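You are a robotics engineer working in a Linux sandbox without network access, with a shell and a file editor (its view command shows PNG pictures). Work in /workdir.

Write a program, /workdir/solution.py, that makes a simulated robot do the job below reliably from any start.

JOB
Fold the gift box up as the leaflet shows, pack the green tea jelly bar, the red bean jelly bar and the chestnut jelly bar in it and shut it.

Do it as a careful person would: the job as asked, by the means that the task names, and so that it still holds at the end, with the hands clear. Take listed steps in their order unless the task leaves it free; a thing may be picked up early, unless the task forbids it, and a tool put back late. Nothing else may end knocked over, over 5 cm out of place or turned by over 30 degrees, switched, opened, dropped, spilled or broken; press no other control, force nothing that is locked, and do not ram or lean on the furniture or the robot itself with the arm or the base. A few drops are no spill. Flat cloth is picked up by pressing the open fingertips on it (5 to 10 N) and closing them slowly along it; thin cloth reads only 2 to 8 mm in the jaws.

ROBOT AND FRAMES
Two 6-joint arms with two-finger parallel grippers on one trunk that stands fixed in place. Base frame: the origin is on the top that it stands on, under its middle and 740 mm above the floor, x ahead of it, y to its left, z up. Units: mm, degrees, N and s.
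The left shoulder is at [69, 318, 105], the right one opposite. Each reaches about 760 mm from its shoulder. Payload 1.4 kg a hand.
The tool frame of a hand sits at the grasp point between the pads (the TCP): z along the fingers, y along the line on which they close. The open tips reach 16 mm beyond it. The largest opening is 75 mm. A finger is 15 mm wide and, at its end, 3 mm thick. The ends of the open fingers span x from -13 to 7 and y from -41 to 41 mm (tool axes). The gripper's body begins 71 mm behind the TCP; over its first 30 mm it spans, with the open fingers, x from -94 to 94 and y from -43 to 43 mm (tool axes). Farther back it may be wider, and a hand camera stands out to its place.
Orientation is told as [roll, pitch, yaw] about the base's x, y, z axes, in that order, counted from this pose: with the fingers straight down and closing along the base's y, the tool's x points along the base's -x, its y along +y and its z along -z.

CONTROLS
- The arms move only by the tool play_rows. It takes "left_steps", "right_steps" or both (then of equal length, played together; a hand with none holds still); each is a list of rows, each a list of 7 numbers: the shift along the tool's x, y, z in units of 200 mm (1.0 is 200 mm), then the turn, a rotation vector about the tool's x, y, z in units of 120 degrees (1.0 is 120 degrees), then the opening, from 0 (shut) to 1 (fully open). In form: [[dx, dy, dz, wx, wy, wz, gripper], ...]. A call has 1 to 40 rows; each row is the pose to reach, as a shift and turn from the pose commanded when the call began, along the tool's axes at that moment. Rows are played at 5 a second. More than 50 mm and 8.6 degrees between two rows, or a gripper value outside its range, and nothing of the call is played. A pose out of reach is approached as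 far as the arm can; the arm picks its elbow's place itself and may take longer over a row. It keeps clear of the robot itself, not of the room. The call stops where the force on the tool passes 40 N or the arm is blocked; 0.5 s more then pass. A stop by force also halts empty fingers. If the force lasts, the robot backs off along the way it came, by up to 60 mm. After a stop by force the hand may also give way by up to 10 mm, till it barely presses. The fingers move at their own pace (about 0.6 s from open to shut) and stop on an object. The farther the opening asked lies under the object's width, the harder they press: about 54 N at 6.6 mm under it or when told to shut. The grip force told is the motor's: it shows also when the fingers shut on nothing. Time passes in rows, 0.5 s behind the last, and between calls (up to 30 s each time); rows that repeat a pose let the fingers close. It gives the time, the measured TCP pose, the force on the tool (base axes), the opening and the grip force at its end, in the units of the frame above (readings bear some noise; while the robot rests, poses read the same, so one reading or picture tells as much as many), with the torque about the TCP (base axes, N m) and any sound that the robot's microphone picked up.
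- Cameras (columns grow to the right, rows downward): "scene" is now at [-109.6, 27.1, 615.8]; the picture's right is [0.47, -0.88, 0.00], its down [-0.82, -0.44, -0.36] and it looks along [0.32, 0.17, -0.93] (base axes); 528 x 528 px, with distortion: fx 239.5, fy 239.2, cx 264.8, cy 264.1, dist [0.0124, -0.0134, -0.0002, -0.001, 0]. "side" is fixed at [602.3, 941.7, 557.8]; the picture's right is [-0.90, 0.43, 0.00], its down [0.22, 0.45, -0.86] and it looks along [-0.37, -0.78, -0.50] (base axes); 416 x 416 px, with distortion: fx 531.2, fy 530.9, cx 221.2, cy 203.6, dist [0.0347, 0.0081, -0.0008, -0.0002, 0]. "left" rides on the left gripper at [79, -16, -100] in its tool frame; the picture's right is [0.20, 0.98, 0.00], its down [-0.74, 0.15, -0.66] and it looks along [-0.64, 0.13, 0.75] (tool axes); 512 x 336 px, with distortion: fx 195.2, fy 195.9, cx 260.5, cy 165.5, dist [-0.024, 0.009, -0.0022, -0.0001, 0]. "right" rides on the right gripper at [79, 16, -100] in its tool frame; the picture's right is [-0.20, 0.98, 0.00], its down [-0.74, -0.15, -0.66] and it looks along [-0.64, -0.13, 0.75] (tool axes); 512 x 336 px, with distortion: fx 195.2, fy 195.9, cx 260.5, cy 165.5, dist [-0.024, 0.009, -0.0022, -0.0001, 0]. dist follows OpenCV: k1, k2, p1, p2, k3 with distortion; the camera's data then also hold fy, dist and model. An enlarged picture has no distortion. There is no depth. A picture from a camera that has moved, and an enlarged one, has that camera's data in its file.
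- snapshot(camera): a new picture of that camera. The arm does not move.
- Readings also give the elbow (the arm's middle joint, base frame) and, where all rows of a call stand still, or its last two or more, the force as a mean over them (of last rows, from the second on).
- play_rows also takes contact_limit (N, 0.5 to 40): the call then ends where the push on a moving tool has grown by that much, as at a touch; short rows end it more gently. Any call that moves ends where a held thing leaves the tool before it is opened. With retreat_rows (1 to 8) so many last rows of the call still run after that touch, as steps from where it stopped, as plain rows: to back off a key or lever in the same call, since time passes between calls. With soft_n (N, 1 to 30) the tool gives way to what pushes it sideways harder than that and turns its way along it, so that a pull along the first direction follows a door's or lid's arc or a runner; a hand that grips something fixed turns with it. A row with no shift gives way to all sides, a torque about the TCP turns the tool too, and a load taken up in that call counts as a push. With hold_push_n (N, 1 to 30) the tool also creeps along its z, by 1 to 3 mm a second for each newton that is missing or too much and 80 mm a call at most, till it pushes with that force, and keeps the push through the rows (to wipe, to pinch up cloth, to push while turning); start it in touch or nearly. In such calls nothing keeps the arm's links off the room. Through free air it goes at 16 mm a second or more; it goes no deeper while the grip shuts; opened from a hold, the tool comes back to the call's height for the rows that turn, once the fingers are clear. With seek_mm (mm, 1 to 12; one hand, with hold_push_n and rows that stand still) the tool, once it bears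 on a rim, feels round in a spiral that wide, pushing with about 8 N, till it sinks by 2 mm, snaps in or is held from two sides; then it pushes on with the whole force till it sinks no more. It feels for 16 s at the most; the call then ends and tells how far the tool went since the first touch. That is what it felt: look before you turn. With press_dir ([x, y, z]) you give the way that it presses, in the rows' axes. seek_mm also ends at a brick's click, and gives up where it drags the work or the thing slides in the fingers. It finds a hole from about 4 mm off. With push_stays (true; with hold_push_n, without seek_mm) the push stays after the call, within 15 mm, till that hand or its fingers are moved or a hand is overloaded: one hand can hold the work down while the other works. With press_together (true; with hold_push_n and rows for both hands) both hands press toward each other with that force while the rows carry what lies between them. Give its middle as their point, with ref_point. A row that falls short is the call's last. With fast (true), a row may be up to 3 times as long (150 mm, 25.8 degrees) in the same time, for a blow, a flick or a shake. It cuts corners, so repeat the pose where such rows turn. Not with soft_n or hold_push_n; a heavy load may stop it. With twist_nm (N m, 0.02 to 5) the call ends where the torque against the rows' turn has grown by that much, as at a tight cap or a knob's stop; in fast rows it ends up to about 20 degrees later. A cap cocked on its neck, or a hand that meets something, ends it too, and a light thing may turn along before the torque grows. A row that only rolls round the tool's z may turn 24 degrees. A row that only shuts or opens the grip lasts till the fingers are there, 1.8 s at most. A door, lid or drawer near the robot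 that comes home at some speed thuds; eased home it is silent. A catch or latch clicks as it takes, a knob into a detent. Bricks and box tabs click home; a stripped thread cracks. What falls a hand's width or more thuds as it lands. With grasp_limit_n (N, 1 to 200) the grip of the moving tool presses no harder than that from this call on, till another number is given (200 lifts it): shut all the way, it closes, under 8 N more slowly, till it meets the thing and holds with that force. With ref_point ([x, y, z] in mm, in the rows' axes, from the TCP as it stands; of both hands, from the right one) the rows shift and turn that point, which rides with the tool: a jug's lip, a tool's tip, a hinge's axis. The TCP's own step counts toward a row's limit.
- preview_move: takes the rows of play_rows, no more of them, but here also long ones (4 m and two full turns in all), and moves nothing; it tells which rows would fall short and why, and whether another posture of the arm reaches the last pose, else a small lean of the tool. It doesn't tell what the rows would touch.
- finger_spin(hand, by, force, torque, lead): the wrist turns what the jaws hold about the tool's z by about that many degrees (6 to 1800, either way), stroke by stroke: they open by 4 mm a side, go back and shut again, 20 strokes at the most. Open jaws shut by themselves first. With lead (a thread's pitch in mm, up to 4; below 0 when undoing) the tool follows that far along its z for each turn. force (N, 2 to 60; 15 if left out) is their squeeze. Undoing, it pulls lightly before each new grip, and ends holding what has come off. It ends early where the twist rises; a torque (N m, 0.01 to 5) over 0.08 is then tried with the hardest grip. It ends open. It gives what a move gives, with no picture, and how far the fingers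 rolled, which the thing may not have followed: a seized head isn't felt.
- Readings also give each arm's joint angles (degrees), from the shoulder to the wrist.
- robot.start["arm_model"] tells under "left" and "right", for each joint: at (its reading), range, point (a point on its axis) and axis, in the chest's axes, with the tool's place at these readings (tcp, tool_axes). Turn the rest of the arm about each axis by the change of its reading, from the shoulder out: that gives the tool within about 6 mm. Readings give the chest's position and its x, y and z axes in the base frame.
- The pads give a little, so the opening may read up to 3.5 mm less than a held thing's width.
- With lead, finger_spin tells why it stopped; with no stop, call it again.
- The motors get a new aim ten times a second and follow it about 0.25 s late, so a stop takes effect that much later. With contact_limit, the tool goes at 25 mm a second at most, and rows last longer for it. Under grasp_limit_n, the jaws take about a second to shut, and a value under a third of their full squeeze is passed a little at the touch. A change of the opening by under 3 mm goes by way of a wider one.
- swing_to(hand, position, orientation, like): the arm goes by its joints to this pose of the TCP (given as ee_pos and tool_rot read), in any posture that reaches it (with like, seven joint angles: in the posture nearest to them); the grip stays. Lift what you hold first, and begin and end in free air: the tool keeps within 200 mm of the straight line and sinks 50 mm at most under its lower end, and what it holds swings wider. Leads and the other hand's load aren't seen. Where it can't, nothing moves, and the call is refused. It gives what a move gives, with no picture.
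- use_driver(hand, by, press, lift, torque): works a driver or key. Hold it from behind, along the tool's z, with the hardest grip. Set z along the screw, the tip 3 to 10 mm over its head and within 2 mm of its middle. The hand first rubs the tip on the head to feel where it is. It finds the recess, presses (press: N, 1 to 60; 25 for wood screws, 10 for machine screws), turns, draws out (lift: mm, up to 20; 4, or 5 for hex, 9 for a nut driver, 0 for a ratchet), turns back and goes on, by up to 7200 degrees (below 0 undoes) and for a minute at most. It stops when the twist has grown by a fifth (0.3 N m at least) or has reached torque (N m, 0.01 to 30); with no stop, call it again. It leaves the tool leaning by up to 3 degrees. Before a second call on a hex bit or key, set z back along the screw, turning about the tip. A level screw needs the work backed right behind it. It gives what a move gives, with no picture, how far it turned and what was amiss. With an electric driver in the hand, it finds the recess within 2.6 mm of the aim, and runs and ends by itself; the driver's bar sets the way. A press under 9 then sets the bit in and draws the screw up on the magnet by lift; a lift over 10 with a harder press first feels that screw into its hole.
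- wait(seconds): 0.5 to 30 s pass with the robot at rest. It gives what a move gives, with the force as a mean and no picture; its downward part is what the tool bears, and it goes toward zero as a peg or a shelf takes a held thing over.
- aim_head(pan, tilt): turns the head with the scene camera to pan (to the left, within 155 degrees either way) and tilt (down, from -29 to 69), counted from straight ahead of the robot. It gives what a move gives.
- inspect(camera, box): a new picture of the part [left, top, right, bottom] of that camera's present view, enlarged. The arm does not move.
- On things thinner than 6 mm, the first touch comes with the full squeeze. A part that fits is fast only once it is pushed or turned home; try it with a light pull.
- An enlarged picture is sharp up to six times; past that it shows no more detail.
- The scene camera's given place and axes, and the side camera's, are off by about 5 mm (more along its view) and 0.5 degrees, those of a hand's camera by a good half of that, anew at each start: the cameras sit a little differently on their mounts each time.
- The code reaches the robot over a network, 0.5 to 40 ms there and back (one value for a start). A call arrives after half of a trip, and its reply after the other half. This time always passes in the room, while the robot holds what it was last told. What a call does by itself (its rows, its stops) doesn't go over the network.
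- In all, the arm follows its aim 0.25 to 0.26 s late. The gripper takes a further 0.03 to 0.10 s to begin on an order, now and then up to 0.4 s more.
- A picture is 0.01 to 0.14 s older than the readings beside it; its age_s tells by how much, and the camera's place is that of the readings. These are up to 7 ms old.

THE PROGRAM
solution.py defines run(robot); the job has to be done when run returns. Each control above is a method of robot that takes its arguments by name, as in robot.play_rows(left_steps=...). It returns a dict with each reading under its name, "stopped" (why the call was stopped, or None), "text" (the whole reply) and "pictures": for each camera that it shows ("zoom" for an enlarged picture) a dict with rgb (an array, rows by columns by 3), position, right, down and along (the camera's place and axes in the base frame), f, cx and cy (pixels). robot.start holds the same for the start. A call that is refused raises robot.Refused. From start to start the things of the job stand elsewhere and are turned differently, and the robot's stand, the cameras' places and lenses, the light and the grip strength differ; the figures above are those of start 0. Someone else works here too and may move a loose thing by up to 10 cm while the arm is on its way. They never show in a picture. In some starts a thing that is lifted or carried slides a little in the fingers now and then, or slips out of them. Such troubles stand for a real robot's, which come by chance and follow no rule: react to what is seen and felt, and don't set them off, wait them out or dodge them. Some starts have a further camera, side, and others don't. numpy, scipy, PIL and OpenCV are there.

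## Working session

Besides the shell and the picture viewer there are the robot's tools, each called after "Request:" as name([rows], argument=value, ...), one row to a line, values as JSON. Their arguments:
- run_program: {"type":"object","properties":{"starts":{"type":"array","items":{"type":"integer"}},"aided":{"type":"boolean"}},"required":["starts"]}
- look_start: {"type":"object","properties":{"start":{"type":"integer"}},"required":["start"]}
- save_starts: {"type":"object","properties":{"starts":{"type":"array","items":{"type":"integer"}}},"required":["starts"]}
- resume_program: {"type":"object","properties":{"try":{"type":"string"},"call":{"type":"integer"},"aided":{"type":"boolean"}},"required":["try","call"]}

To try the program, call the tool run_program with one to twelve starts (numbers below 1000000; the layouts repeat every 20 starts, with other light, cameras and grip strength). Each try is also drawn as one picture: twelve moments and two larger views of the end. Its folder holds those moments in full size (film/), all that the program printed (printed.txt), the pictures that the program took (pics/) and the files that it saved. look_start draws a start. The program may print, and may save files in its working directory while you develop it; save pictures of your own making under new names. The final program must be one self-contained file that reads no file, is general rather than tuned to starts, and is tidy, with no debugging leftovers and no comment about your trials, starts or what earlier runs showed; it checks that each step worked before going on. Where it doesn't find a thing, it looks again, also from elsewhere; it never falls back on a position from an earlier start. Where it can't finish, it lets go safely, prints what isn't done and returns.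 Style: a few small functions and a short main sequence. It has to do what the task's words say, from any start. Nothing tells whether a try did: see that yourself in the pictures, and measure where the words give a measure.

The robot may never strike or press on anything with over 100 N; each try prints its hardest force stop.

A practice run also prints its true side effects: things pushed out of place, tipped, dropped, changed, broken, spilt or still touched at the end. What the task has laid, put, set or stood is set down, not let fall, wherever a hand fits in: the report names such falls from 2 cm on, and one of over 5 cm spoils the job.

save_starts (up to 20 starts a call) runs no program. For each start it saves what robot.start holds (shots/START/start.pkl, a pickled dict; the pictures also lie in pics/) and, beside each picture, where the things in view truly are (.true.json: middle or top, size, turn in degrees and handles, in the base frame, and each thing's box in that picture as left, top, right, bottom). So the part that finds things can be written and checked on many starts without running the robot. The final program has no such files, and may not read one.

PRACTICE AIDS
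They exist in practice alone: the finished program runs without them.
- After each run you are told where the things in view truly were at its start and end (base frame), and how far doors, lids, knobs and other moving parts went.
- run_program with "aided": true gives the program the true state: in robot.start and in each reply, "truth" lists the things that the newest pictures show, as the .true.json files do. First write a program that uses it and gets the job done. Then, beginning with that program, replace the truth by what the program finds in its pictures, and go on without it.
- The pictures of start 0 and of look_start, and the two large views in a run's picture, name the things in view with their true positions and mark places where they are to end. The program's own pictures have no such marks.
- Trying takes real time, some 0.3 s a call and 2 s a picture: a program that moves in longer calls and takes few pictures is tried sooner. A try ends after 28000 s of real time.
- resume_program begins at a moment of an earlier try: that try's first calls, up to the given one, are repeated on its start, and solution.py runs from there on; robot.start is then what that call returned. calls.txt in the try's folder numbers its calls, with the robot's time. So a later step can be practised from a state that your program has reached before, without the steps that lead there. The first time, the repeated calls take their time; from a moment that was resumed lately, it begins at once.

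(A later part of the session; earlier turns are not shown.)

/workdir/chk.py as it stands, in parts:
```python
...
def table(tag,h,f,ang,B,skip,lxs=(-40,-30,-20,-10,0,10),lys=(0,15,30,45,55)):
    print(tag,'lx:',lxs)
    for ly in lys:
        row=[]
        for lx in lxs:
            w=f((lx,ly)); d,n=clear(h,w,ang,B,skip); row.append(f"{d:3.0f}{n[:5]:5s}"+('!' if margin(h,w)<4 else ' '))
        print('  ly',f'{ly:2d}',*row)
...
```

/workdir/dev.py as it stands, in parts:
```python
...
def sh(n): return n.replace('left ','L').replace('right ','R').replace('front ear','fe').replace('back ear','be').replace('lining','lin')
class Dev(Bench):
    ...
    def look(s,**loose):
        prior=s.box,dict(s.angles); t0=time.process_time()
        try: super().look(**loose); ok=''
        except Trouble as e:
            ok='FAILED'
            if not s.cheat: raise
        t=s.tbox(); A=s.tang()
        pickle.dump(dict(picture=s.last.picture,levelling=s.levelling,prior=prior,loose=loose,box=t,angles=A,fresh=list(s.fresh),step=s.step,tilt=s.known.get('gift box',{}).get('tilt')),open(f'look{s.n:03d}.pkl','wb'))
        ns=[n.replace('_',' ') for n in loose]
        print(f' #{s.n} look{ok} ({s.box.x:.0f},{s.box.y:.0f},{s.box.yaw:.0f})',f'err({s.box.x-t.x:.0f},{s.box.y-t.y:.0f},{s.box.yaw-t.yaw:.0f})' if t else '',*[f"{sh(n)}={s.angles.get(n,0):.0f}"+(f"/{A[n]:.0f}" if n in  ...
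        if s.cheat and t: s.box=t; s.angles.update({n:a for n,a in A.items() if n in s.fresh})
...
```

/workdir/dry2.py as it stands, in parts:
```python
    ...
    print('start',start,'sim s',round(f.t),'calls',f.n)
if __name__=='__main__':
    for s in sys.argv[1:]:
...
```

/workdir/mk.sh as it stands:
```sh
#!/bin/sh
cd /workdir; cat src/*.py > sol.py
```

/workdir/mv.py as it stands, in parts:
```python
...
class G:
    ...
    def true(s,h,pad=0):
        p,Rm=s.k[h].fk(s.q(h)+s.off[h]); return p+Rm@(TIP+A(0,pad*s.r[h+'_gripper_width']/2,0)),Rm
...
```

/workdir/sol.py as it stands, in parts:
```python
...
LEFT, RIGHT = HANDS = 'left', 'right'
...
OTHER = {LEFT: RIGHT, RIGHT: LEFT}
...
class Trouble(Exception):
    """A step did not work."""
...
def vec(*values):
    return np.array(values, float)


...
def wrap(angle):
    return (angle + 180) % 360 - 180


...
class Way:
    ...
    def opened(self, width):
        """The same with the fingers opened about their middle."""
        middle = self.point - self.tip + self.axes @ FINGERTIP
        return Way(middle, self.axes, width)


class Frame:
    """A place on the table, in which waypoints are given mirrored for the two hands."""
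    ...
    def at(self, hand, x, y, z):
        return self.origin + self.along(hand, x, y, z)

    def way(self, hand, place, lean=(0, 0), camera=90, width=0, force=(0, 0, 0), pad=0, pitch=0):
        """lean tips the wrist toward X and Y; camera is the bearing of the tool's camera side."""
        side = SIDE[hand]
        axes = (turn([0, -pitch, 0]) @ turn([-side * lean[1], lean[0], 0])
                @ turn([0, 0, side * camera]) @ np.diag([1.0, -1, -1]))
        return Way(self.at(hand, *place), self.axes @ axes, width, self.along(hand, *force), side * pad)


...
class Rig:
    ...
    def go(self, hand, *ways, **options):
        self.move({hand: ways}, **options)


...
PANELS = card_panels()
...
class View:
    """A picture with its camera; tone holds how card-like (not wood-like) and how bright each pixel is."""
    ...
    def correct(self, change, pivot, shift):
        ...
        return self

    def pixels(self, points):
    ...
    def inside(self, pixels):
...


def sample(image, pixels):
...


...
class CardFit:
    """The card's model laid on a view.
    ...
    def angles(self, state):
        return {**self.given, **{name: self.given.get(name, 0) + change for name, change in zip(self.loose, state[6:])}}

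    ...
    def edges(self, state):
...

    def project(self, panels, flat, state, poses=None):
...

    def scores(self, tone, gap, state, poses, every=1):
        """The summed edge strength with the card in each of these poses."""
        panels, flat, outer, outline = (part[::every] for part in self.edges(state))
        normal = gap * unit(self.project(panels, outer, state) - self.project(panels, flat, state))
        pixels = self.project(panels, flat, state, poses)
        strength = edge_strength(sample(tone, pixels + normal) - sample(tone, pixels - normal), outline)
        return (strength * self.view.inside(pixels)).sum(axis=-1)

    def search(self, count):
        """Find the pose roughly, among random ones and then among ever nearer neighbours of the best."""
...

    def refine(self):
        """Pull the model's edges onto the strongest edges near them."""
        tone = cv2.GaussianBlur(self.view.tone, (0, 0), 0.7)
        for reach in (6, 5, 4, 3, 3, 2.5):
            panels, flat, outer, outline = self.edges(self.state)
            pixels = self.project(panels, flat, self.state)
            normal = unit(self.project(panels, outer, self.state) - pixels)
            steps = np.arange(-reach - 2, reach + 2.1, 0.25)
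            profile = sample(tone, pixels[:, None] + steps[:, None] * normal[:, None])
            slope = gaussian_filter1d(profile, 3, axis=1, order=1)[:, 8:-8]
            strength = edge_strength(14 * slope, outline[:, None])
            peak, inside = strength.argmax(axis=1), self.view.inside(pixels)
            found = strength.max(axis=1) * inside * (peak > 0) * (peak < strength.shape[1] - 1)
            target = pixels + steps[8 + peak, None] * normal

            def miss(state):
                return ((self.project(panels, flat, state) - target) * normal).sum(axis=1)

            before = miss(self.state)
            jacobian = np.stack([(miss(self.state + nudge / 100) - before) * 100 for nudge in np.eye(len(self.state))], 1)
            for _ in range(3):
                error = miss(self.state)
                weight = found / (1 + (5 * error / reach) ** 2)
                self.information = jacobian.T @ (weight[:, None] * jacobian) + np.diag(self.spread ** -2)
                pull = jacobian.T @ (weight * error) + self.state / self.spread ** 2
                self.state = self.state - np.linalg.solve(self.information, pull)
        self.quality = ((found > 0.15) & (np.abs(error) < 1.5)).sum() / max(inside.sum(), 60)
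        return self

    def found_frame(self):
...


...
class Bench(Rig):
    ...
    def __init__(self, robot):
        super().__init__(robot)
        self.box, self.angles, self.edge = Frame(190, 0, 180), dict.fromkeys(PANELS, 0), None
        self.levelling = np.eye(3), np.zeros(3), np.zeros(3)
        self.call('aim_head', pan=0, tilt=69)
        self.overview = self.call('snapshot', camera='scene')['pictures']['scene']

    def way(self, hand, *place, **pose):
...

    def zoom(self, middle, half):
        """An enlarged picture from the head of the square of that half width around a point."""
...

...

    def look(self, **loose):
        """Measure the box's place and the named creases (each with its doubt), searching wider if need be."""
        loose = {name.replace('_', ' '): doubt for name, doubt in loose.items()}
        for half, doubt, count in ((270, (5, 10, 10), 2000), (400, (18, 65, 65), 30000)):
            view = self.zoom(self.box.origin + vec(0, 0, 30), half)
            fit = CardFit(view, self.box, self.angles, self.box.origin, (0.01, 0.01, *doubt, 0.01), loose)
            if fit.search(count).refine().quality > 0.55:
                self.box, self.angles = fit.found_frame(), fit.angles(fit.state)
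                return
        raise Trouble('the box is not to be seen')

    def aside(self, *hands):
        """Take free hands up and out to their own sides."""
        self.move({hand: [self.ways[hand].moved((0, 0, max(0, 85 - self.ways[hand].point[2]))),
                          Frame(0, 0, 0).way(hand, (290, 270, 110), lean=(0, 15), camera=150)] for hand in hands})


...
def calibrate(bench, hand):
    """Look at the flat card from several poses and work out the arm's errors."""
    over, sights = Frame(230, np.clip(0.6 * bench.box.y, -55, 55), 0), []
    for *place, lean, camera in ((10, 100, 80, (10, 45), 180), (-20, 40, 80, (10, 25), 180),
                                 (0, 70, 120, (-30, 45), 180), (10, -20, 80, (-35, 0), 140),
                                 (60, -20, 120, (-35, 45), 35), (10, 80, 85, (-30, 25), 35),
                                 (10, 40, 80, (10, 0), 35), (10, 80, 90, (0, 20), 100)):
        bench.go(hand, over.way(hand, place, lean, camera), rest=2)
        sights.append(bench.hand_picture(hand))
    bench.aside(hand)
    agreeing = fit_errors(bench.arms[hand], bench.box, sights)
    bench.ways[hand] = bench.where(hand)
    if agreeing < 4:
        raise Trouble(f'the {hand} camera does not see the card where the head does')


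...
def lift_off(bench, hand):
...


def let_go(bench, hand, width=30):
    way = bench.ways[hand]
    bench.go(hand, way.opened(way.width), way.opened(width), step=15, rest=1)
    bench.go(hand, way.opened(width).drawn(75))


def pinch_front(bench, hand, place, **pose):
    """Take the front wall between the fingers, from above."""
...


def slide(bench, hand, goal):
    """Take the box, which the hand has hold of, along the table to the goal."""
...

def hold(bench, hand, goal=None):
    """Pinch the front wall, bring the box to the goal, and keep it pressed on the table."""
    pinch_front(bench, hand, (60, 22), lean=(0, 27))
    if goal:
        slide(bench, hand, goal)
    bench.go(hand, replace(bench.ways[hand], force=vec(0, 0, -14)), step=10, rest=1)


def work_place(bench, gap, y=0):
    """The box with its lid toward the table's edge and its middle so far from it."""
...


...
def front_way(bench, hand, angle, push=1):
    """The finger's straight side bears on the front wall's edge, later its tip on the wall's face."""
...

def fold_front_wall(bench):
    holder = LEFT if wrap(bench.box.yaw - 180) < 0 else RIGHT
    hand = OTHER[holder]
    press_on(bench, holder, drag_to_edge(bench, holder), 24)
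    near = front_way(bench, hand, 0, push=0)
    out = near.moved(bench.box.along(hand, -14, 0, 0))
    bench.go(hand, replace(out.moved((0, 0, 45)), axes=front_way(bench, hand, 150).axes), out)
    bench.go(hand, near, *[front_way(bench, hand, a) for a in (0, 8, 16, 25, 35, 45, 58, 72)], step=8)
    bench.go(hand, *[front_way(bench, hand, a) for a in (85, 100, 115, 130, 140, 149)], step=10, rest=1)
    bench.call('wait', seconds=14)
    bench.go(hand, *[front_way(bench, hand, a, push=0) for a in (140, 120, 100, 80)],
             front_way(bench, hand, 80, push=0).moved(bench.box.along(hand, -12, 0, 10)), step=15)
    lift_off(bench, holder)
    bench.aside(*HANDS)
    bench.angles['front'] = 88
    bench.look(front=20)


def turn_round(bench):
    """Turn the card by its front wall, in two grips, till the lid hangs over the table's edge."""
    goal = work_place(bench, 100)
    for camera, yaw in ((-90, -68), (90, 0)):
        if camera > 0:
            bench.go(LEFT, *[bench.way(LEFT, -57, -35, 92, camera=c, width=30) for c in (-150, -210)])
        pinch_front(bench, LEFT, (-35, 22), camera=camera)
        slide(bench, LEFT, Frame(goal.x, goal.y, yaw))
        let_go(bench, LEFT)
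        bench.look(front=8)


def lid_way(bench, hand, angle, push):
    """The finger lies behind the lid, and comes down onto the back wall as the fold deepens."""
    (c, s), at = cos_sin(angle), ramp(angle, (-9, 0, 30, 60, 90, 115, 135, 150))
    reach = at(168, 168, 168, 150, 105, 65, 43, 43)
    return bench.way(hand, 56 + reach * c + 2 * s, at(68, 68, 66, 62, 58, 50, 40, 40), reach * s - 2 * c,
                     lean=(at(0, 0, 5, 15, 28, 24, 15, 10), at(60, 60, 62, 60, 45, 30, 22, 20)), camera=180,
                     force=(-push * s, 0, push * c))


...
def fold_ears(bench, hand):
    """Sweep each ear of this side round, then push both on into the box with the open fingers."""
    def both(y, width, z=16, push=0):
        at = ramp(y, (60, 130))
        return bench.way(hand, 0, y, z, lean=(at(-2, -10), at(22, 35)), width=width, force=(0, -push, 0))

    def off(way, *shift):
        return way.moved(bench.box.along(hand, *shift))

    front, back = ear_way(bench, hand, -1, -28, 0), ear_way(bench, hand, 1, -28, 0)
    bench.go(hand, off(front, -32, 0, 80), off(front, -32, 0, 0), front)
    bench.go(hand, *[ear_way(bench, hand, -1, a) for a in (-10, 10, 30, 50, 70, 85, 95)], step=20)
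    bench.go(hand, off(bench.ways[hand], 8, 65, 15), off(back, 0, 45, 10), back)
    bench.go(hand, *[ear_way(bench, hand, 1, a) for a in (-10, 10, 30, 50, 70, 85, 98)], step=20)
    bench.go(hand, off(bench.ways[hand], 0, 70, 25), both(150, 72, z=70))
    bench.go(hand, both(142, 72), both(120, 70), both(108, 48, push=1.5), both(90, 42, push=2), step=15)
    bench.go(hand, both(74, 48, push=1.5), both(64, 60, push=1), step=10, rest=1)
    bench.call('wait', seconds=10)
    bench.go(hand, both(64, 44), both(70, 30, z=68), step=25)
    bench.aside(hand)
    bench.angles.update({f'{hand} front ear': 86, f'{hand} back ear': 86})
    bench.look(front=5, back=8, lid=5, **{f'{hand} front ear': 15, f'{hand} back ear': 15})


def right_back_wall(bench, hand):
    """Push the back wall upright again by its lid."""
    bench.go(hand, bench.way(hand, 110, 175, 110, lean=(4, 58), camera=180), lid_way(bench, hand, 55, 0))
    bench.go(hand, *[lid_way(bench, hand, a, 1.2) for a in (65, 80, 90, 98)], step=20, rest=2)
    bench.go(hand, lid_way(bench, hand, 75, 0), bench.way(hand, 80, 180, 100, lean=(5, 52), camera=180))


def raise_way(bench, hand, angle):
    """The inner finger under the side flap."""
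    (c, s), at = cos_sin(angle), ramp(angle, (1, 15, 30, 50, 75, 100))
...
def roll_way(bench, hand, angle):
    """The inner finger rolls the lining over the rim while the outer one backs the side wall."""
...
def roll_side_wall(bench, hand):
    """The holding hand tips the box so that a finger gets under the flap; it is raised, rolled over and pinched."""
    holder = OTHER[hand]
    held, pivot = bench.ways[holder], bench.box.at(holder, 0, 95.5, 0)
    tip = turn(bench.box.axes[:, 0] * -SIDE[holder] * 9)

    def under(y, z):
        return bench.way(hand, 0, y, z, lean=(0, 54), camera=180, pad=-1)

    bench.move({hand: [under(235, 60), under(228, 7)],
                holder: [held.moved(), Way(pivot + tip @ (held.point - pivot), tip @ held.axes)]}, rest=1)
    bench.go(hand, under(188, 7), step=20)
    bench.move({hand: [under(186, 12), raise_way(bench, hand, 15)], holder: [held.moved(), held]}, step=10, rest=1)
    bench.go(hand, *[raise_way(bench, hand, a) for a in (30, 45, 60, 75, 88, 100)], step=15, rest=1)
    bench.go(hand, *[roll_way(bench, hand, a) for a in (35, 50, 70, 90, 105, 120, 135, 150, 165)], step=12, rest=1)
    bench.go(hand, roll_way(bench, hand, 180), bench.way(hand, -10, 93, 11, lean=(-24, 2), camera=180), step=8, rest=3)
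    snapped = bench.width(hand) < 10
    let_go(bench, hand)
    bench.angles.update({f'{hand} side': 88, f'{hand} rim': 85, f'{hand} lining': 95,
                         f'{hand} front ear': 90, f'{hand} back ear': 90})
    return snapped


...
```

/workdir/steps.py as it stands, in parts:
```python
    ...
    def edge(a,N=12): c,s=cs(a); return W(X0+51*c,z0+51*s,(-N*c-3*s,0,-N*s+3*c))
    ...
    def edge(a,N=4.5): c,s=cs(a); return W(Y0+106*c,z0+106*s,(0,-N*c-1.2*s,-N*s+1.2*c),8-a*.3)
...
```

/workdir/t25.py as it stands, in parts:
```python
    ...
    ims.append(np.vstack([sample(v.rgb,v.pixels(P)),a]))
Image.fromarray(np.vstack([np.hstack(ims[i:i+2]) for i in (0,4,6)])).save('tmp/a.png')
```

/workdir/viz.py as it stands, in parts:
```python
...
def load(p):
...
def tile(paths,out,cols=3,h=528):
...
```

```bash
cd /workdir; python3 - <<'E'
import re
s=open('src/b_card.py').read()
s=s.replace('''        return (strength * self.view.inside(pixels)).sum(axis=-1)
''','''        return ((strength - 0.15) * self.view.inside(pixels)).sum(axis=-1)
''')
s=s.replace('''    def refine(self):
''','''    def scan(self):
        """Try each loose crease in turn at all the angles that it may have."""
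        tone = cv2.GaussianBlur(self.view.tone, (0, 0), 1.8)
        for index, doubt in enumerate(self.loose.values(), 6):
            changes = np.linspace(-2 * doubt, 2 * doubt, 2 * int(doubt / 1.2) + 1)
            states = [np.r_[self.state[:index], change, self.state[index + 1:]] for change in changes]
            self.state = max(states, key=lambda state: self.scores(tone, 3, state, state[:6]) - (state[index] / doubt) ** 2 / 2)
        return self

    def refine(self):
''')
open('src/b_card.py','w').write(s)
E
./mk.sh; cat > t26.py <<'E'
import pickle,glob,sys,time,numpy as np
from sol import *
import dev
for f in sorted(glob.glob('runs/06[2-9]*/look*.pkl')):
    d=pickle.load(open(f,'rb'))
    if d['step'] in('fold_front_wall','turn_round') : continue
    v=View(d['picture']).correct(*d['levelling']); box,ang=d['prior']; loose={k.replace('_',' '):x for k,x in d['loose'].items()}
    t=d['box']; A=d['angles']; out=[]
    loose['back']=10
    for mode in (0,1):
        t0=time.time(); fit=CardFit(v,box,ang,box.origin,(0.01,0.01,5,10,10,0.01),loose)
        fit.search(2000)
        if mode: fit.scan().search(300).scan()
        fit.refine(); b=fit.found_frame(); a=fit.angles(fit.state)
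        out.append(f"q{fit.quality:.2f} ({b.x-t.x:.0f},{b.y-t.y:.0f},{wrap(b.yaw-t.yaw):.0f}) "+' '.join(f"{dev.sh(n)}{a[n]:.0f}"+(f"/{A[n]:.0f}" if n in d['fresh'] else '') for n in loose))
    print(f[5:-4],d['step'][:10],' | '.join(out),f'{time.time()-t0:.1f}s')
E
python3 t26.py
```

```text
Traceback (most recent call last):
  File "/workdir/t26.py", line 13, in <module>
    if mode: fit.scan().search(300).scan()
             ~~~~~~~~^^
  File "/workdir/sol.py", line 452, in scan
    self.state = max(states, key=lambda state: self.scores(tone, 3, state, state[:6]) - (state[index] / doubt) ** 2 / 2)
                 ~~~^^^^^^^^^^^^^^^^^^^^^^^^^^^^^^^^^^^^^^^^^^^^^^^^^^^^^^^^^^^^^^^^^^^^^^^^^^^^^^^^^^^^^^^^^^^^^^^^^^^^
  File "/workdir/sol.py", line 452, in <lambda>
    self.state = max(states, key=lambda state: self.scores(tone, 3, state, state[:6]) - (state[index] / doubt) ** 2 / 2)
                                               ~~~~~~~~~~~^^^^^^^^^^^^^^^^^^^^^^^^^^^
  File "/workdir/sol.py", line 430, in scores
    strength = edge_strength(sample(tone, pixels + normal) - sample(tone, pixels - normal), outline)
                             ~~~~~~^^^^^^^^^^^^^^^^^^^^^^^
  File "/workdir/sol.py", line 388, in sample
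    return cv2.remap(image, pixels.astype(np.float32), None, cv2.INTER_LINEAR, borderMode=cv2.BORDER_REPLICATE)
           ~~~~~~~~~^^^^^^^^^^^^^^^^^^^^^^^^^^^^^^^^^^^^^^^^^^^^^^^^^^^^^^^^^^^^^^^^^^^^^^^^^^^^^^^^^^^^^^^^^^^
cv2.error: OpenCV(4.12.0) /io/opencv/modules/imgproc/src/imgwarp.cpp:1821: error: (-215:Assertion failed) ((map1.type() == CV_32FC2 || map1.type() == CV_16SC2) && map2.empty()) || (map1.type() == CV_32FC1 && map2.type() == CV_32FC1) in function 'remap'
```

```bash
cd /workdir; python3 - <<'E'
s=open('src/b_card.py').read()
s=s.replace("self.scores(tone, 3, state, state[:6]) - ","self.scores(tone, 3, state, state[None, :6])[0] - ")
open('src/b_card.py','w').write(s)
E
./mk.sh; python3 t26.py
```

```text
062_start10/look084 fold_back_ q0.70 (-0,0,-0) front86 back83 lid4 | q0.86 (-0,0,-0) front86 back89 lid4 1.0s
062_start10/look099 fold_all_e q0.62 (-0,0,0) front89/90 back150/75 lid8/1 Lfe83/89 Lbe85 | q0.77 (-0,0,-0) front90/90 back124/75 lid22/1 Lfe89/89 Lbe86 1.7s
062_start10/look116 fold_all_e q0.63 (0,0,-0) front89/90 back77/76 lid1/1 Rfe86/92 Rbe87 | q0.63 (0,0,-0) front89/90 back77/76 lid1/1 Rfe86/92 Rbe90 2.0s
062_start10/look130 first_side q0.43 (0,8,-0) front90/90 back74/88 lid0/1 Rside101 | q0.44 (0,9,-0) front91/90 back70/88 lid1/1 Rside99 1.3s
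062_start10/look137 first_side q0.83 (-0,1,-0) front86 back88 lid2 Rside50/50 | q0.84 (-0,1,-0) front86 back88 lid2 Rside50/50 1.3s
062_start16/look084 fold_back_ q0.72 (1,1,1) front86 back88 lid-1 | q0.87 (1,1,1) front86 back89 lid4 1.3s
062_start16/look099 fold_all_e q0.66 (1,1,-0) front89/90 back148/74 lid7/1 Lfe86/90 Lbe86 | q0.62 (1,1,-0) front90/90 back132/74 lid11/1 Lfe79/90 Lbe86 1.9s
062_start16/look116 fold_all_e q0.60 (0,2,0) front90/90 back74/73 lid-0/0 Rfe84/91 Rbe86 | q0.60 (0,2,0) front90/90 back74/73 lid-0/0 Rfe81/91 Rbe87 2.0s
062_start3/look091 fold_back_ q0.72 (1,1,0) front86 back85 lid2 | q0.88 (1,1,0) front86 back90 lid3 1.3s
062_start3/look106 fold_all_e q0.64 (1,2,0) front89/90 back147/75 lid9/1 Lfe86/90 Lbe84 | q0.61 (0,2,0) front90/90 back134/75 lid8/1 Lfe92/90 Lbe86 1.8s
062_start3/look123 fold_all_e q0.66 (0,1,0) front90/90 back73/73 lid1/0 Rfe83/90 Rbe87 | q0.65 (0,1,0) front90/90 back73/73 lid1/0 Rfe83/90 Rbe87 1.9s
062_start3/look137 first_side q0.45 (1,3,-0) front90/90 back74/88 lid-2/1 Rside105 | q0.45 (1,3,-0) front90/90 back73/88 lid-4/1 Rside105 1.3s
062_start3/look144 first_side q0.88 (1,2,-0) front87 back87 lid3 Rside47/47 | q0.88 (1,2,-0) front87 back88 lid3 Rside47/47 1.3s
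062_start3/look159 second_sid q0.34 (-23,-3,0) front84/90 back84/89 lid4/-0 Lside86 | q0.41 (-23,1,0) front84/90 back79/89 lid4/-0 Lside87 1.4s
062_start3/look172 second_sid q0.75 (1,2,-0) front86 back85/86 lid1/-0 Lside0 | q0.75 (1,2,-0) front86 back85/86 lid1/-0 Lside0 1.2s
062_start3/look184 pack_all q0.75 (1,2,1) lid1/-0 back85/85 | q0.75 (1,2,1) lid1/-0 back85/85 1.1s
062_start3/look196 pack_all q0.81 (1,2,1) lid1/-0 back85/85 | q0.81 (1,2,1) lid1/-0 back85/85 1.1s
062_start3/look208 pack_all q0.81 (1,2,1) lid1/-0 back85/85 | q0.80 (1,2,1) lid1/-0 back85/85 1.1s
062_start3/look219 wings q0.48 (1,3,0) lid1/5 Rwing91/3 back84/90 | q0.53 (1,3,0) lid14/5 Rwing88/3 back84/90 1.7s
062_start3/look232 wings q0.25 (-16,-52,-20) lid18/6 Lwing83/1 back79/90 | q0.34 (-16,-53,-20) lid26/6 Lwing61/1 back103/90 1.7s
062_start7/look083 fold_back_ q0.86 (-1,0,-0) front86 back88 lid2 | q0.89 (-1,0,-0) front86 back88 lid3 1.3s
062_start7/look098 fold_all_e q0.66 (-1,0,-1) front91/91 back148/75 lid6/0 Lfe86/89 Lbe85 | q0.63 (-1,1,-1) front91/91 back135/75 lid6/0 Lfe85/89 Lbe86 1.9s
062_start7/look115 fold_all_e q0.60 (-1,0,-1) front89/89 back75/75 lid1/0 Rfe87/90 Rbe88 | q0.61 (-1,0,-1) front89/89 back75/75 lid1/0 Rfe80/90 Rbe88 2.0s
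063_start10/look134 first_side q0.49 (-0,1,-0) front90/90 back76/88 lid-1/2 Rside105 | q0.48 (-0,2,-1) front91/90 back74/88 lid-5/2 Rside103 1.4s
063_start10/look141 first_side q0.64 (-0,1,-0) front86 back89 lid2 Rside90/48 | q0.69 (-0,1,-0) front86 back88 lid2 Rside98/48 1.4s
065_start10/look136 s0 q0.67 (-1,1,-0) front91 back78 lid-3 Rside90/90 | q0.74 (-1,1,-1) front91 back88 lid3 Rside104/90 1.4s
065_start10/look158 s1 q0.71 (0,0,-0) front90 back79 lid-3 Lside90/90 | q0.76 (0,1,-0) front90 back88 lid2 Lside105/90 1.1s
```

```bash
cd /workdir; cat dv.py; cat > t27.py <<'E'
import pickle,glob,sys,time,numpy as np,cv2
from sol import *
from PIL import Image
def draw(fit,k=2,crop=None):
    im=cv2.resize(fit.view.rgb,None,fx=k,fy=k,interpolation=cv2.INTER_CUBIC)
    p,f,o,ol=fit.edges(fit.state); px=fit.project(p,f,fit.state)
    for q,l in zip(px,ol): cv2.circle(im,tuple(np.int32(q*k+(k-1)/2)),1,(255,0,255) if l else (0,255,0),-1)
    lo=np.maximum(px.min(0)*k-30,0).astype(int); hi=(px.max(0)*k+30).astype(int)
    return im[lo[1]:hi[1],lo[0]:hi[0]]
if __name__=='__main__':
    import viz
    ims=[]
    for f in sys.argv[1:]:
        d=pickle.load(open(f'runs/{f}.pkl','rb')); v=View(d['picture']).correct(*d['levelling']); box,ang=d['prior']
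        ang={**ang,**{n:d['angles'][n] for n in d['fresh'] if n in PANELS},'back':88,'lid':2}
        fit=CardFit(v,d['box'],ang,box.origin,(0.01,0.01,5,10,10,0.01),{'lid':5}).refine(); print(fit.quality,v.rgb.shape,fit.state)
        ims.append(draw(fit,3))
    viz.tile(ims,'tmp/a.png',2,640)
E
python3 t27.py 065_start10/look158 065_start10/look136
```

```text
"""dev: draw fits"""
import numpy as np, cv2
from sol import *
def draw(F,k=1.5,text=''):
    im=cv2.resize(F.view.rgb,None,fx=k,fy=k,interpolation=cv2.INTER_CUBIC); p,f,o,ol=F.edges(F.state); px=F.project(p,f,F.state)
    for (x,y),s in zip(px*k+(k-1)/2,ol):
        if abs(x)<3000 and abs(y)<3000: cv2.circle(im,(int(x*8),int(y*8)),8,(255,0,255) if s else (0,90,255),-1,cv2.LINE_AA,3)
    cv2.putText(im,f'{text} q{F.quality:.2f}',(4,16),0,.55,(255,255,0),1); return im
0.8907563025210085 (528, 528, 3) [-7.20431721e-05 -3.71593297e-04 -1.43684877e-01  1.26474445e-01
  1.45054926e-01 -2.47448732e-04  4.00249512e-01]
0.8288 (528, 528, 3) [ 1.28226857e-04  9.29035736e-04 -3.87050612e-01 -5.36847394e-01
  7.01737213e-01 -2.76475896e-04  5.45106641e-01]
```

View /workdir/tmp/a.png

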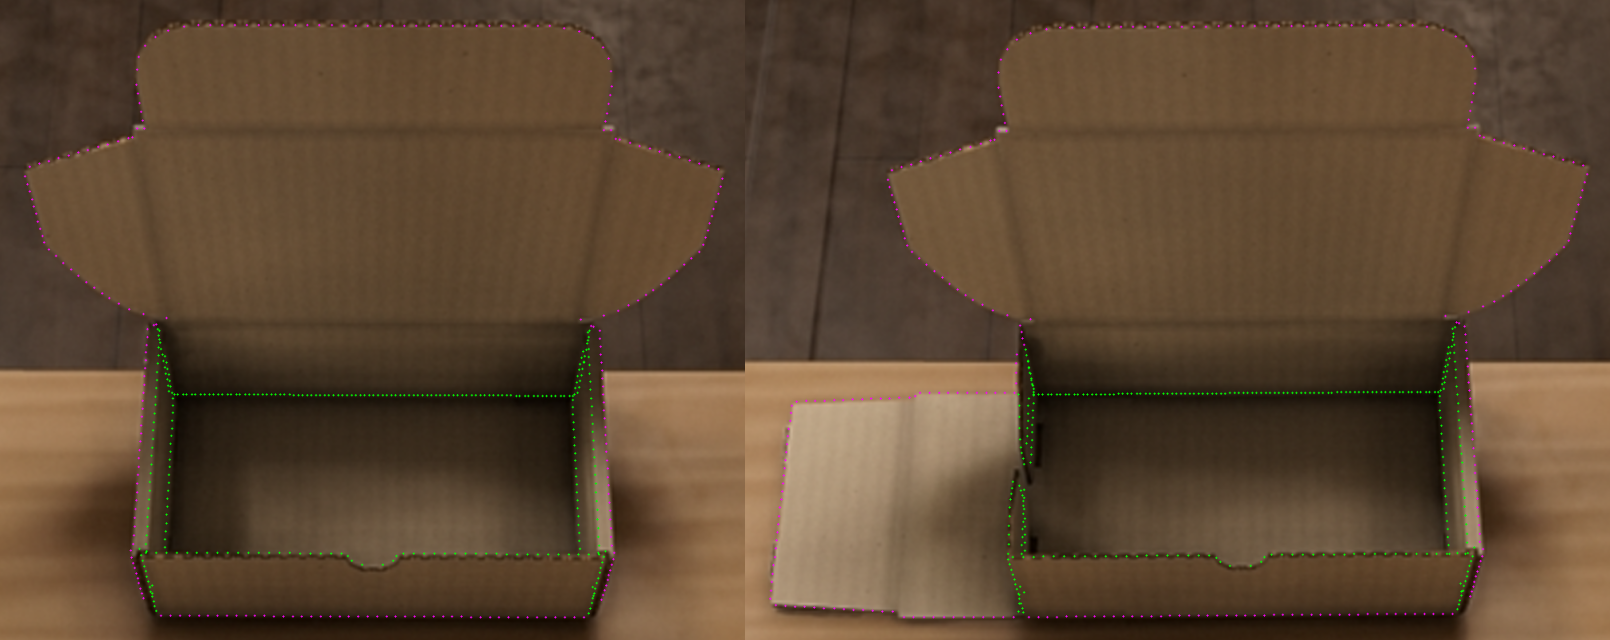

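```bash
cd /workdir; python3 - <<'E'
s=open('src/b_card.py').read()
a=s.index("    def scan(self):"); b=s.index("    def refine(self):")
s=s[:a]+'''    def scan(self):
        """Try each loose crease in turn at all the angles that it may have."""
        tone = cv2.GaussianBlur(self.view.tone, (0, 0), 1.8)
        for index, (name, doubt) in enumerate(self.loose.items(), 6):
            angles = np.arange(-50 if name == 'lid' else 0, 91 if name.endswith(('front', 'back', 'side')) else 112, 2.5)
            states = [np.r_[self.state[:index], change, self.state[index + 1:]]
                      for change in [0, *angles - self.given[name]] if abs(change) < 2.5 * doubt]
            self.state = max(states, key=lambda state: self.scores(tone, 3, state, state[None, :6])[0]
                             - (state[index] / doubt) ** 2 / 2)
        return self

'''+s[b:]
s=s.replace("{name: self.given.get(name, 0) + change for","{name: self.given[name] + change for")
open('src/b_card.py','w').write(s)

s=open('src/c_job.py').read()
a=s.index("    def look(self, **loose):"); b=s.index("    def aside(self")
s=s[:a]+'''    def look(self, expected=None):
        """Measure the box's place and its creases, searching wider if need be.

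        The creases that were worked on may have the expected angles, their former ones or any other.
        """
        loose = {**dict.fromkeys(expected or (), 45), 'front': 5, 'back': 8, 'lid': 8, **dict.fromkeys(expected or (), 45)}
        guesses = [{**self.angles, **expected}, self.angles] if expected else [self.angles]
        for half, doubt, count in ((270, (5, 10, 10), 2000), (400, (18, 65, 65), 30000)):
            view = self.zoom(self.box.origin + vec(0, 0, 30), half)
            fit = max((CardFit(view, self.box, angles, self.box.origin, (0.01, 0.01, *doubt, 0.01), loose)
                       .search(count).scan().scan().refine() for angles in guesses), key=lambda fit: fit.quality)
            if fit.quality > 0.6:
                self.box, self.angles = fit.found_frame(), fit.angles(fit.state)
                return
        raise Trouble('the box is not to be seen')

'''+s[b:]
open('src/c_job.py','w').write(s)

s=open('src/d_walls.py').read()
def rep(a,b):
    global s
    assert s.count(a)==1,a
    s=s.replace(a,b)
rep('''    bench.go(hand, way.opened(way.width), way.opened(width), step=15, rest=1)
''','''    bench.go(hand, way.opened(way.width), way.opened(width), step=15, rest=1, grasp_limit_n=200)
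''')
rep('''def hold(bench, hand, goal=None):
    """Pinch the front wall, bring the box to the goal, and keep it pressed on the table."""
    pinch_front(bench, hand, (60, 22), lean=(0, 27))
    if goal:
        slide(bench, hand, goal)
''','''def hold(bench, hand, goal):
    """Pinch the front wall, bring the box to the goal, and keep it pressed on the table."""
    pinch_front(bench, hand, (60, 22), lean=(0, 27))
    if np.linalg.norm(goal.origin - bench.box.origin) + abs(wrap(goal.yaw - bench.box.yaw)) > 8:
        slide(bench, hand, goal)
''')
rep('''    near = front_way(bench, hand, 0, push=0)
''','''    angles = [a for a in (0, 8, 16, 25, 35, 45, 58, 72) if a > bench.angles['front'] - 18]
    near = front_way(bench, hand, angles[0], push=0)
''')
rep("*[front_way(bench, hand, a) for a in (0, 8, 16, 25, 35, 45, 58, 72)]","*[front_way(bench, hand, a) for a in angles]")
rep('''    lift_off(bench, holder)
    bench.aside(*HANDS)
    bench.angles['front'] = 88
    bench.look(front=20)
''','''    lift_off(bench, holder)
''')
a=s.index("def turn_round"); b=s.index("def lid_way")
s=s[:a]+'''def turn_round(bench):
    """Turn the card by its front wall, in two grips, till the lid hangs over the table's edge."""
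    goal = work_place(bench, 100)
    for _ in range(5):
        yaw = wrap(bench.box.yaw)
        if abs(yaw) < 8 and np.linalg.norm(goal.origin - bench.box.origin) < 15:
            return
        camera, yaw = (90, 0) if -95 < yaw < 45 else (-90, -68)
        pinch_front(bench, LEFT, (-35, 22), camera=camera)
        slide(bench, LEFT, Frame(goal.x, goal.y, yaw))
        let_go(bench, LEFT)
        if yaw:
            bench.go(LEFT, *[bench.way(LEFT, -57, -35, 92, camera=c, width=30) for c in (-150, -210)])
        bench.look()
    raise Trouble('the card does not turn')


'''+s[b:]
rep('''    lift_off(bench, holder)
    bench.aside(*HANDS)
    bench.angles['back'] = 86
    bench.look(front=8, back=15, lid=8)
''','''    lift_off(bench, holder)
''')
rep('''    front, back = ear_way''','''    hold(bench, OTHER[hand], work_place(bench, 70))
    front, back = ear_way''')
rep('''    bench.aside(hand)
    bench.angles.update({f'{hand} front ear': 86, f'{hand} back ear': 86})
    bench.look(front=5, back=8, lid=5, **{f'{hand} front ear': 15, f'{hand} back ear': 15})
''','''    let_go(bench, OTHER[hand])
''')
rep('''camera=180))


def raise_way''','''camera=180))
    bench.angles['back'] = 88


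def raise_way''')
a=s.index("    bench.go(hand, roll_way(bench, hand, 180)")
s=s[:a]+'''    bench.go(hand, roll_way(bench, hand, 180), step=8)


def lock_lining(bench, hand):
    """Pinch the lining to the wall, then let the eased fingers slide down on it till its tabs click into the floor."""
    def grip(z, width=0, push=0):
        return bench.way(hand, -10, 93, z, lean=(-24, 1), camera=180, width=width, force=(0, 0, -push))

    clicks = bench.clicks
    for squeeze in (4, 6, 9):
        bench.go(hand, grip(17), step=8, rest=3, grasp_limit_n=200)
        bench.go(hand, grip(17), rest=3, grasp_limit_n=squeeze)
        bench.go(hand, grip(14, push=6 + squeeze), grip(10, push=10 + squeeze), step=8, rest=2)
        bench.go(hand, grip(12, 9), grip(17, 9), step=8, rest=1, grasp_limit_n=200)
        if bench.clicks >= clicks + 2:
            return
    raise Trouble('the tabs do not click')


def fold_side_wall(bench, hand):
    hold(bench, OTHER[hand], work_place(bench, 70))
    if bench.angles['back'] < 84:
        right_back_wall(bench, hand)
    roll_side_wall(bench, hand)
    lock_lining(bench, hand)
    let_go(bench, hand)
    let_go(bench, OTHER[hand])
'''
open('src/d_walls.py','w').write(s)
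E
cat > t28.py <<'E'
import pickle,glob,numpy as np,cv2,viz
from sol import *
ims=[]
for f in sorted(glob.glob('runs/062_start3/bar*.pkl'))[:4]:
    d=pickle.load(open(f,'rb')); print(f,d['name'],d['reach'],d['picture']['rgb'].shape,d['picture']['f']); ims.append(d['picture']['rgb'])
viz.tile(ims[:2],'tmp/a.png',2,600)
E
./mk.sh; python3 t28.py; ls shots/0 shots/0/pics
```

```text
runs/062_start3/bar174.pkl green tea 270 (528, 528, 3) 630.9
runs/062_start3/bar176.pkl green tea 40 (336, 512, 3) 195.2
runs/062_start3/bar186.pkl red bean 270 (528, 528, 3) 630.9
runs/062_start3/bar188.pkl red bean 40 (336, 512, 3) 195.2
shots/0:
pics
start.pkl

shots/0/pics:
000_left.json
000_left.png
000_left.true.json
000_right.json
000_right.png
000_right.true.json
000_scene.json
000_scene.png
000_scene.true.json
000_side.json
000_side.png
000_side.true.json
```

View /workdir/tmp/a.png

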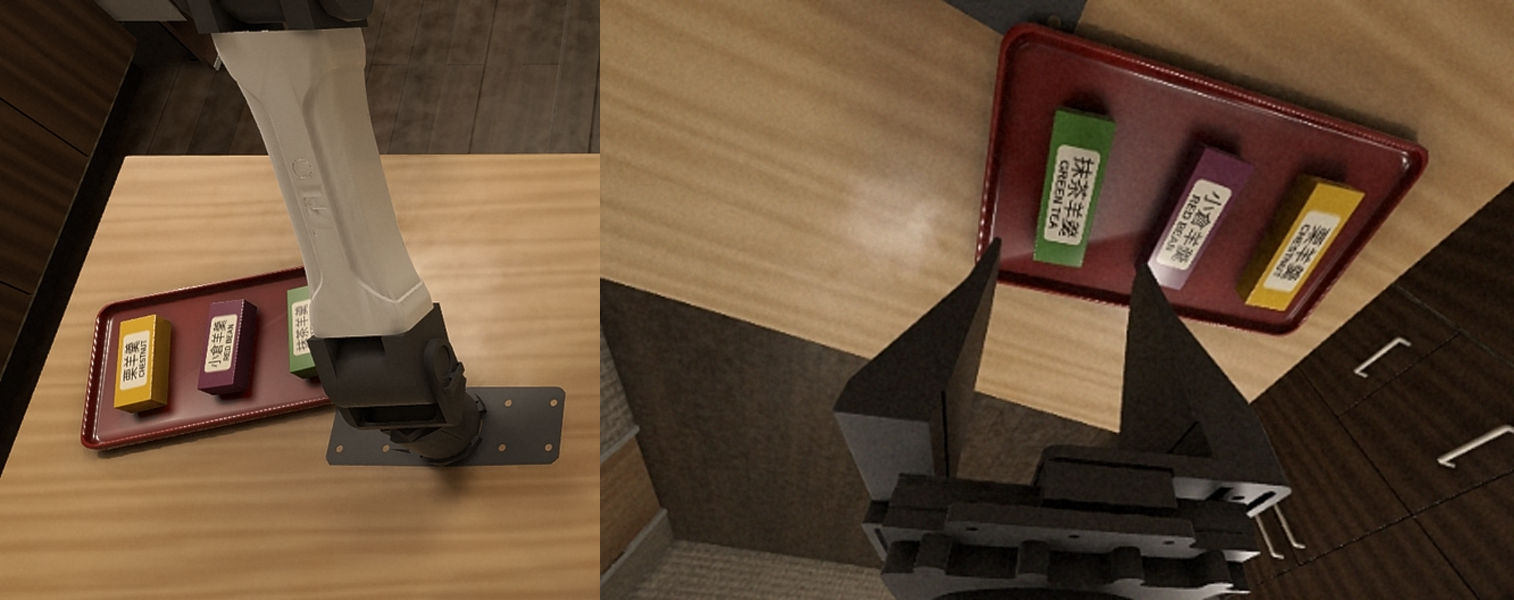

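```bash
cd /workdir; cat > t29.py <<'E'
import pickle,json,numpy as np,cv2,viz
from sol import *
ims=[]
for s in range(20):
    st=pickle.load(open(f'shots/{s}/start.pkl','rb')); row=[]
    for cam in ('left',):
        T=json.load(open(f'shots/{s}/pics/000_scene.true.json'))
        T=T if isinstance(T,list) else T.get('things',T)
        v=View(st['pictures'][cam]); ims.append(v.rgb)
viz.tile(ims,'tmp/a.png',5,250)
E
python3 t29.py
```

```text
(no output)
```

View /workdir/tmp/a.png

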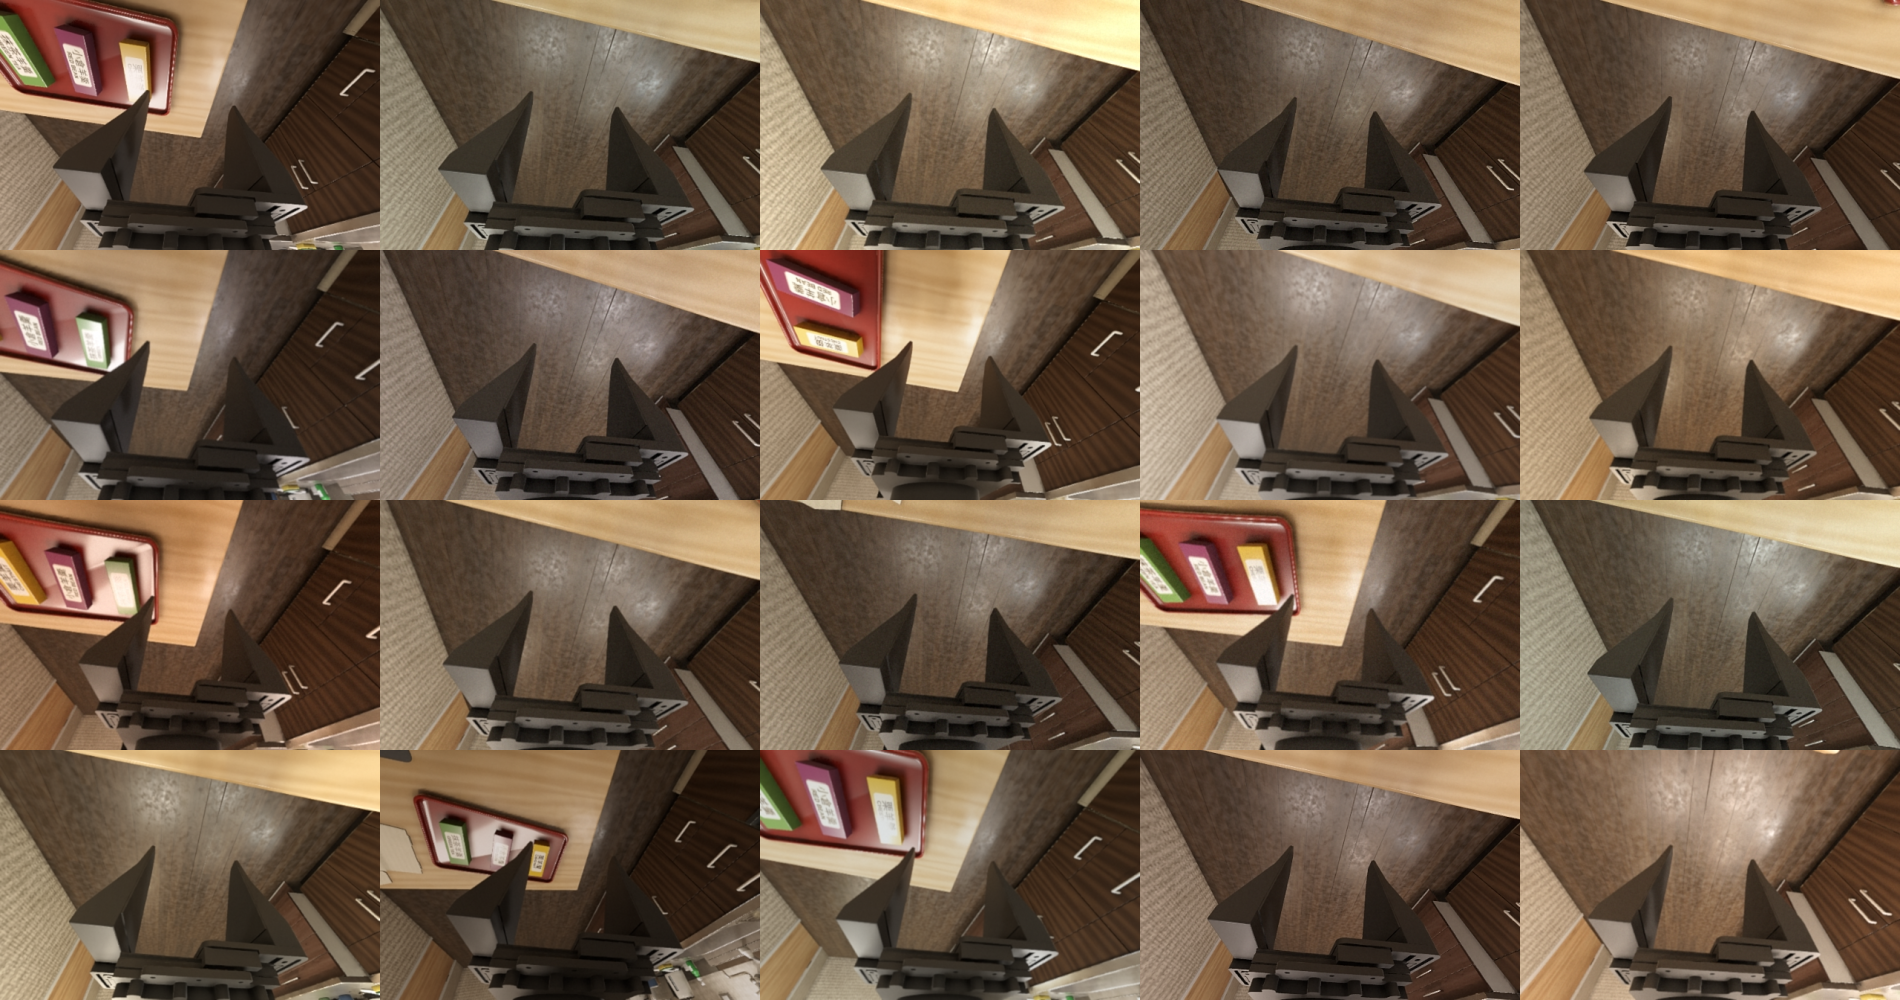

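```bash
cd /workdir; python3 -c "
import json; T=json.load(open('shots/0/pics/000_scene.true.json')); print(type(T)); print(str(T)[:700])"; cat > t29.py <<'E'
import pickle,json,numpy as np,cv2,viz
from sol import *
np.set_printoptions(precision=2,suppress=True,linewidth=200)
def ab(c): c=np.log(np.asarray(c,float)+8); return np.array([c[1]-c[0],c[2]-c[1]])
for s in range(20):
    st=pickle.load(open(f'shots/{s}/start.pkl','rb'))
    T=json.load(open(f'shots/{s}/pics/000_scene.true.json')); T=T if isinstance(T,list) else T.get('things',T)
    out=[]
    v=View(st['pictures']['left']); out.append('L body'+str(ab(v.rgb[295:325,150:330].reshape(-1,3).mean(0))))
    br=v.rgb[:40].reshape(-1,3); br=br[(br[:,0]>150)&(br[:,1]>110)&(br[:,0]<250)]; out.append('wood'+str(ab(np.median(br,0))))
    v=View(st['pictures']['scene']); img=v.rgb.astype(np.float32)
    for t in T:
        if 'jelly' in t['name']:
            f=Frame(*t['centre'][:2],t['yaw']); P=np.array([[f.at(LEFT,x,y,22) for x in(-34,34) for y in (-7,0,7)]])
            out.append(t['name'][:3]+str(ab(np.median(sample(img,v.pixels(P))[0],0))))
    out.sort(); out.append('wood'+str(ab(np.median(sample(img,v.pixels(np.array([[[x,y,0] for x in (0,20,40) for y in (450,500,550)]],float)))[0],0))))
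    print(s,*out)
E
python3 t29.py
```

```text
<class 'dict'>
{'time_s': 0.0, 'things': [{'name': 'gift box', 'centre': [205.0, 98.0, 1.0], 'size': [191.0, 112.0, 2.0], 'yaw': 85.0, 'tilt': 0, 'foot_top_z': [0.0, 2.0], 'box': [257, 212, 334, 274]}, {'name': 'green tea jelly bar', 'centre': [217.0, 413.0, 13.0], 'size': [82.0, 30.0, 18.0], 'yaw': 3.0, 'tilt': 0, 'foot_top_z': [4.0, 22.0], 'box': [193, 179, 216, 206]}, {'name': 'gift box inside', 'top': [201.0, 98.0, 2.0], 'size': [152.0, 86.0], 'yaw': 85.0}, {'name': 'red bean jelly bar', 'centre': [217.0, 485.0, 13.0], 'size': [82.0, 30.0, 18.0], 'yaw': -4.0, 'tilt': 0, 'foot_top_z': [4.0, 22.0], 'box': [182, 170, 198, 189]}, {'name': 'chestnut jelly bar', 'centre': [217.0, 557.0, 13.0], 'size': [82.0,
0 L body[-0.13 -0.15] che[-0.08 -0.12] gre[ 0.04 -0.12] red[-0.12 -0.06] wood[-0.22 -0.3 ] wood[-0.21 -0.33]
1 L body[-0.06 -0.13] che[-0.21 -0.32] gre[ 0.04 -0.58] red[-0.42 -0.05] wood[-0.12 -0.28] wood[-0.29 -0.41]
2 L body[-0.08 -0.15] che[-0.19 -0.69] gre[-0.12 -0.2 ] red[-0.3   0.02] wood[-0.13 -0.22] wood[-0.24 -0.35]
3 L body[-0.09 -0.11] che[-0.23 -0.83] gre[-0.02 -0.16] red[-0.4   0.02] wood[-0.19 -0.31] wood[-0.25 -0.37]
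4 L body[-0.11 -0.13] che[-0.16 -0.2 ] gre[ 0.07 -0.59] red[-0.4   0.01] wood[-0.19 -0.32] wood[-0.25 -0.36]
5 L body[-0.11 -0.11] che[-0.14 -0.14] gre[-0.14 -0.16] red[-0.2  -0.01] wood[-0.2  -0.28] wood[-0.26 -0.37]
6 L body[-0.08 -0.05] che[-0.13 -0.17] gre[ 0.09 -0.24] red[-0.3   0.05] wood[-0.18 -0.24] wood[-0.17 -0.24]
7 L body[-0.13 -0.17] che[-0.22 -0.32] gre[-0.09 -0.15] red[-0.1  -0.13] wood[-0.22 -0.36] wood[-0.21 -0.38]
8 L body[-0.08 -0.08] che[-0.1  -0.42] gre[-0.01 -0.07] red[-0.08 -0.11] wood[-0.15 -0.22] wood[-0.16 -0.26]
9 L body[-0.12 -0.17] che[-0.12 -0.23] gre[ 0.01 -0.37] red[-0.15 -0.04] wood[-0.2  -0.35] wood[-0.23 -0.41]
10 L body[-0.21 -0.19] che[-0.11 -0.17] gre[-0.06 -0.3 ] red[-0.24 -0.06] wood[-0.32 -0.43] wood[-0.27 -0.39]
11 L body[-0.09 -0.11] che[-0.17 -0.2 ] gre[-0.07 -0.34] red[-0.29 -0.01] wood[-0.18 -0.33] wood[-0.25 -0.32]
12 L body[-0.08 -0.12] che[-0.23 -0.87] gre[-0.16 -0.2 ] red[-0.26 -0.09] wood[-0.17 -0.29] wood[-0.25 -0.37]
13 L body[-0.12 -0.13] che[-0.05 -0.11] gre[ 0.03 -0.07] red[-0.1  -0.03] wood[-0.21 -0.33] wood[-0.19 -0.32]
14 L body[-0.04 -0.12] che[-0.17 -0.77] gre[ 0.18 -0.42] red[-0.46  0.16] wood[-0.1  -0.25] wood[-0.24 -0.23]
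15 L body[-0.09 -0.16] che[-0.21 -0.36] gre[-0.18 -0.34] red[-0.46 -0.08] wood[-0.18 -0.34] wood[-0.26 -0.26]
16 L body[-0.14 -0.17] che[-0.11 -0.21] gre[-0.06 -0.14] red[-0.18 -0.14] wood[-0.23 -0.36] wood[-0.24 -0.43]
17 L body[-0.06 -0.12] che[-0.03 -0.09] gre[ 0.07 -0.08] red[-0.1   0.01] wood[-0.16 -0.29] wood[-0.16 -0.28]
18 L body[-0.13 -0.1 ] che[-0.2  -0.62] gre[-0.17 -0.11] red[-0.37  0.04] wood[-0.21 -0.29] wood[-0.21 -0.32]
19 L body[-0.12 -0.13] che[-0.23 -1.12] gre[ 0.09 -0.31] red[-0.28  0.04] wood[-0.15 -0.14] wood[-0.23 -0.23]
```

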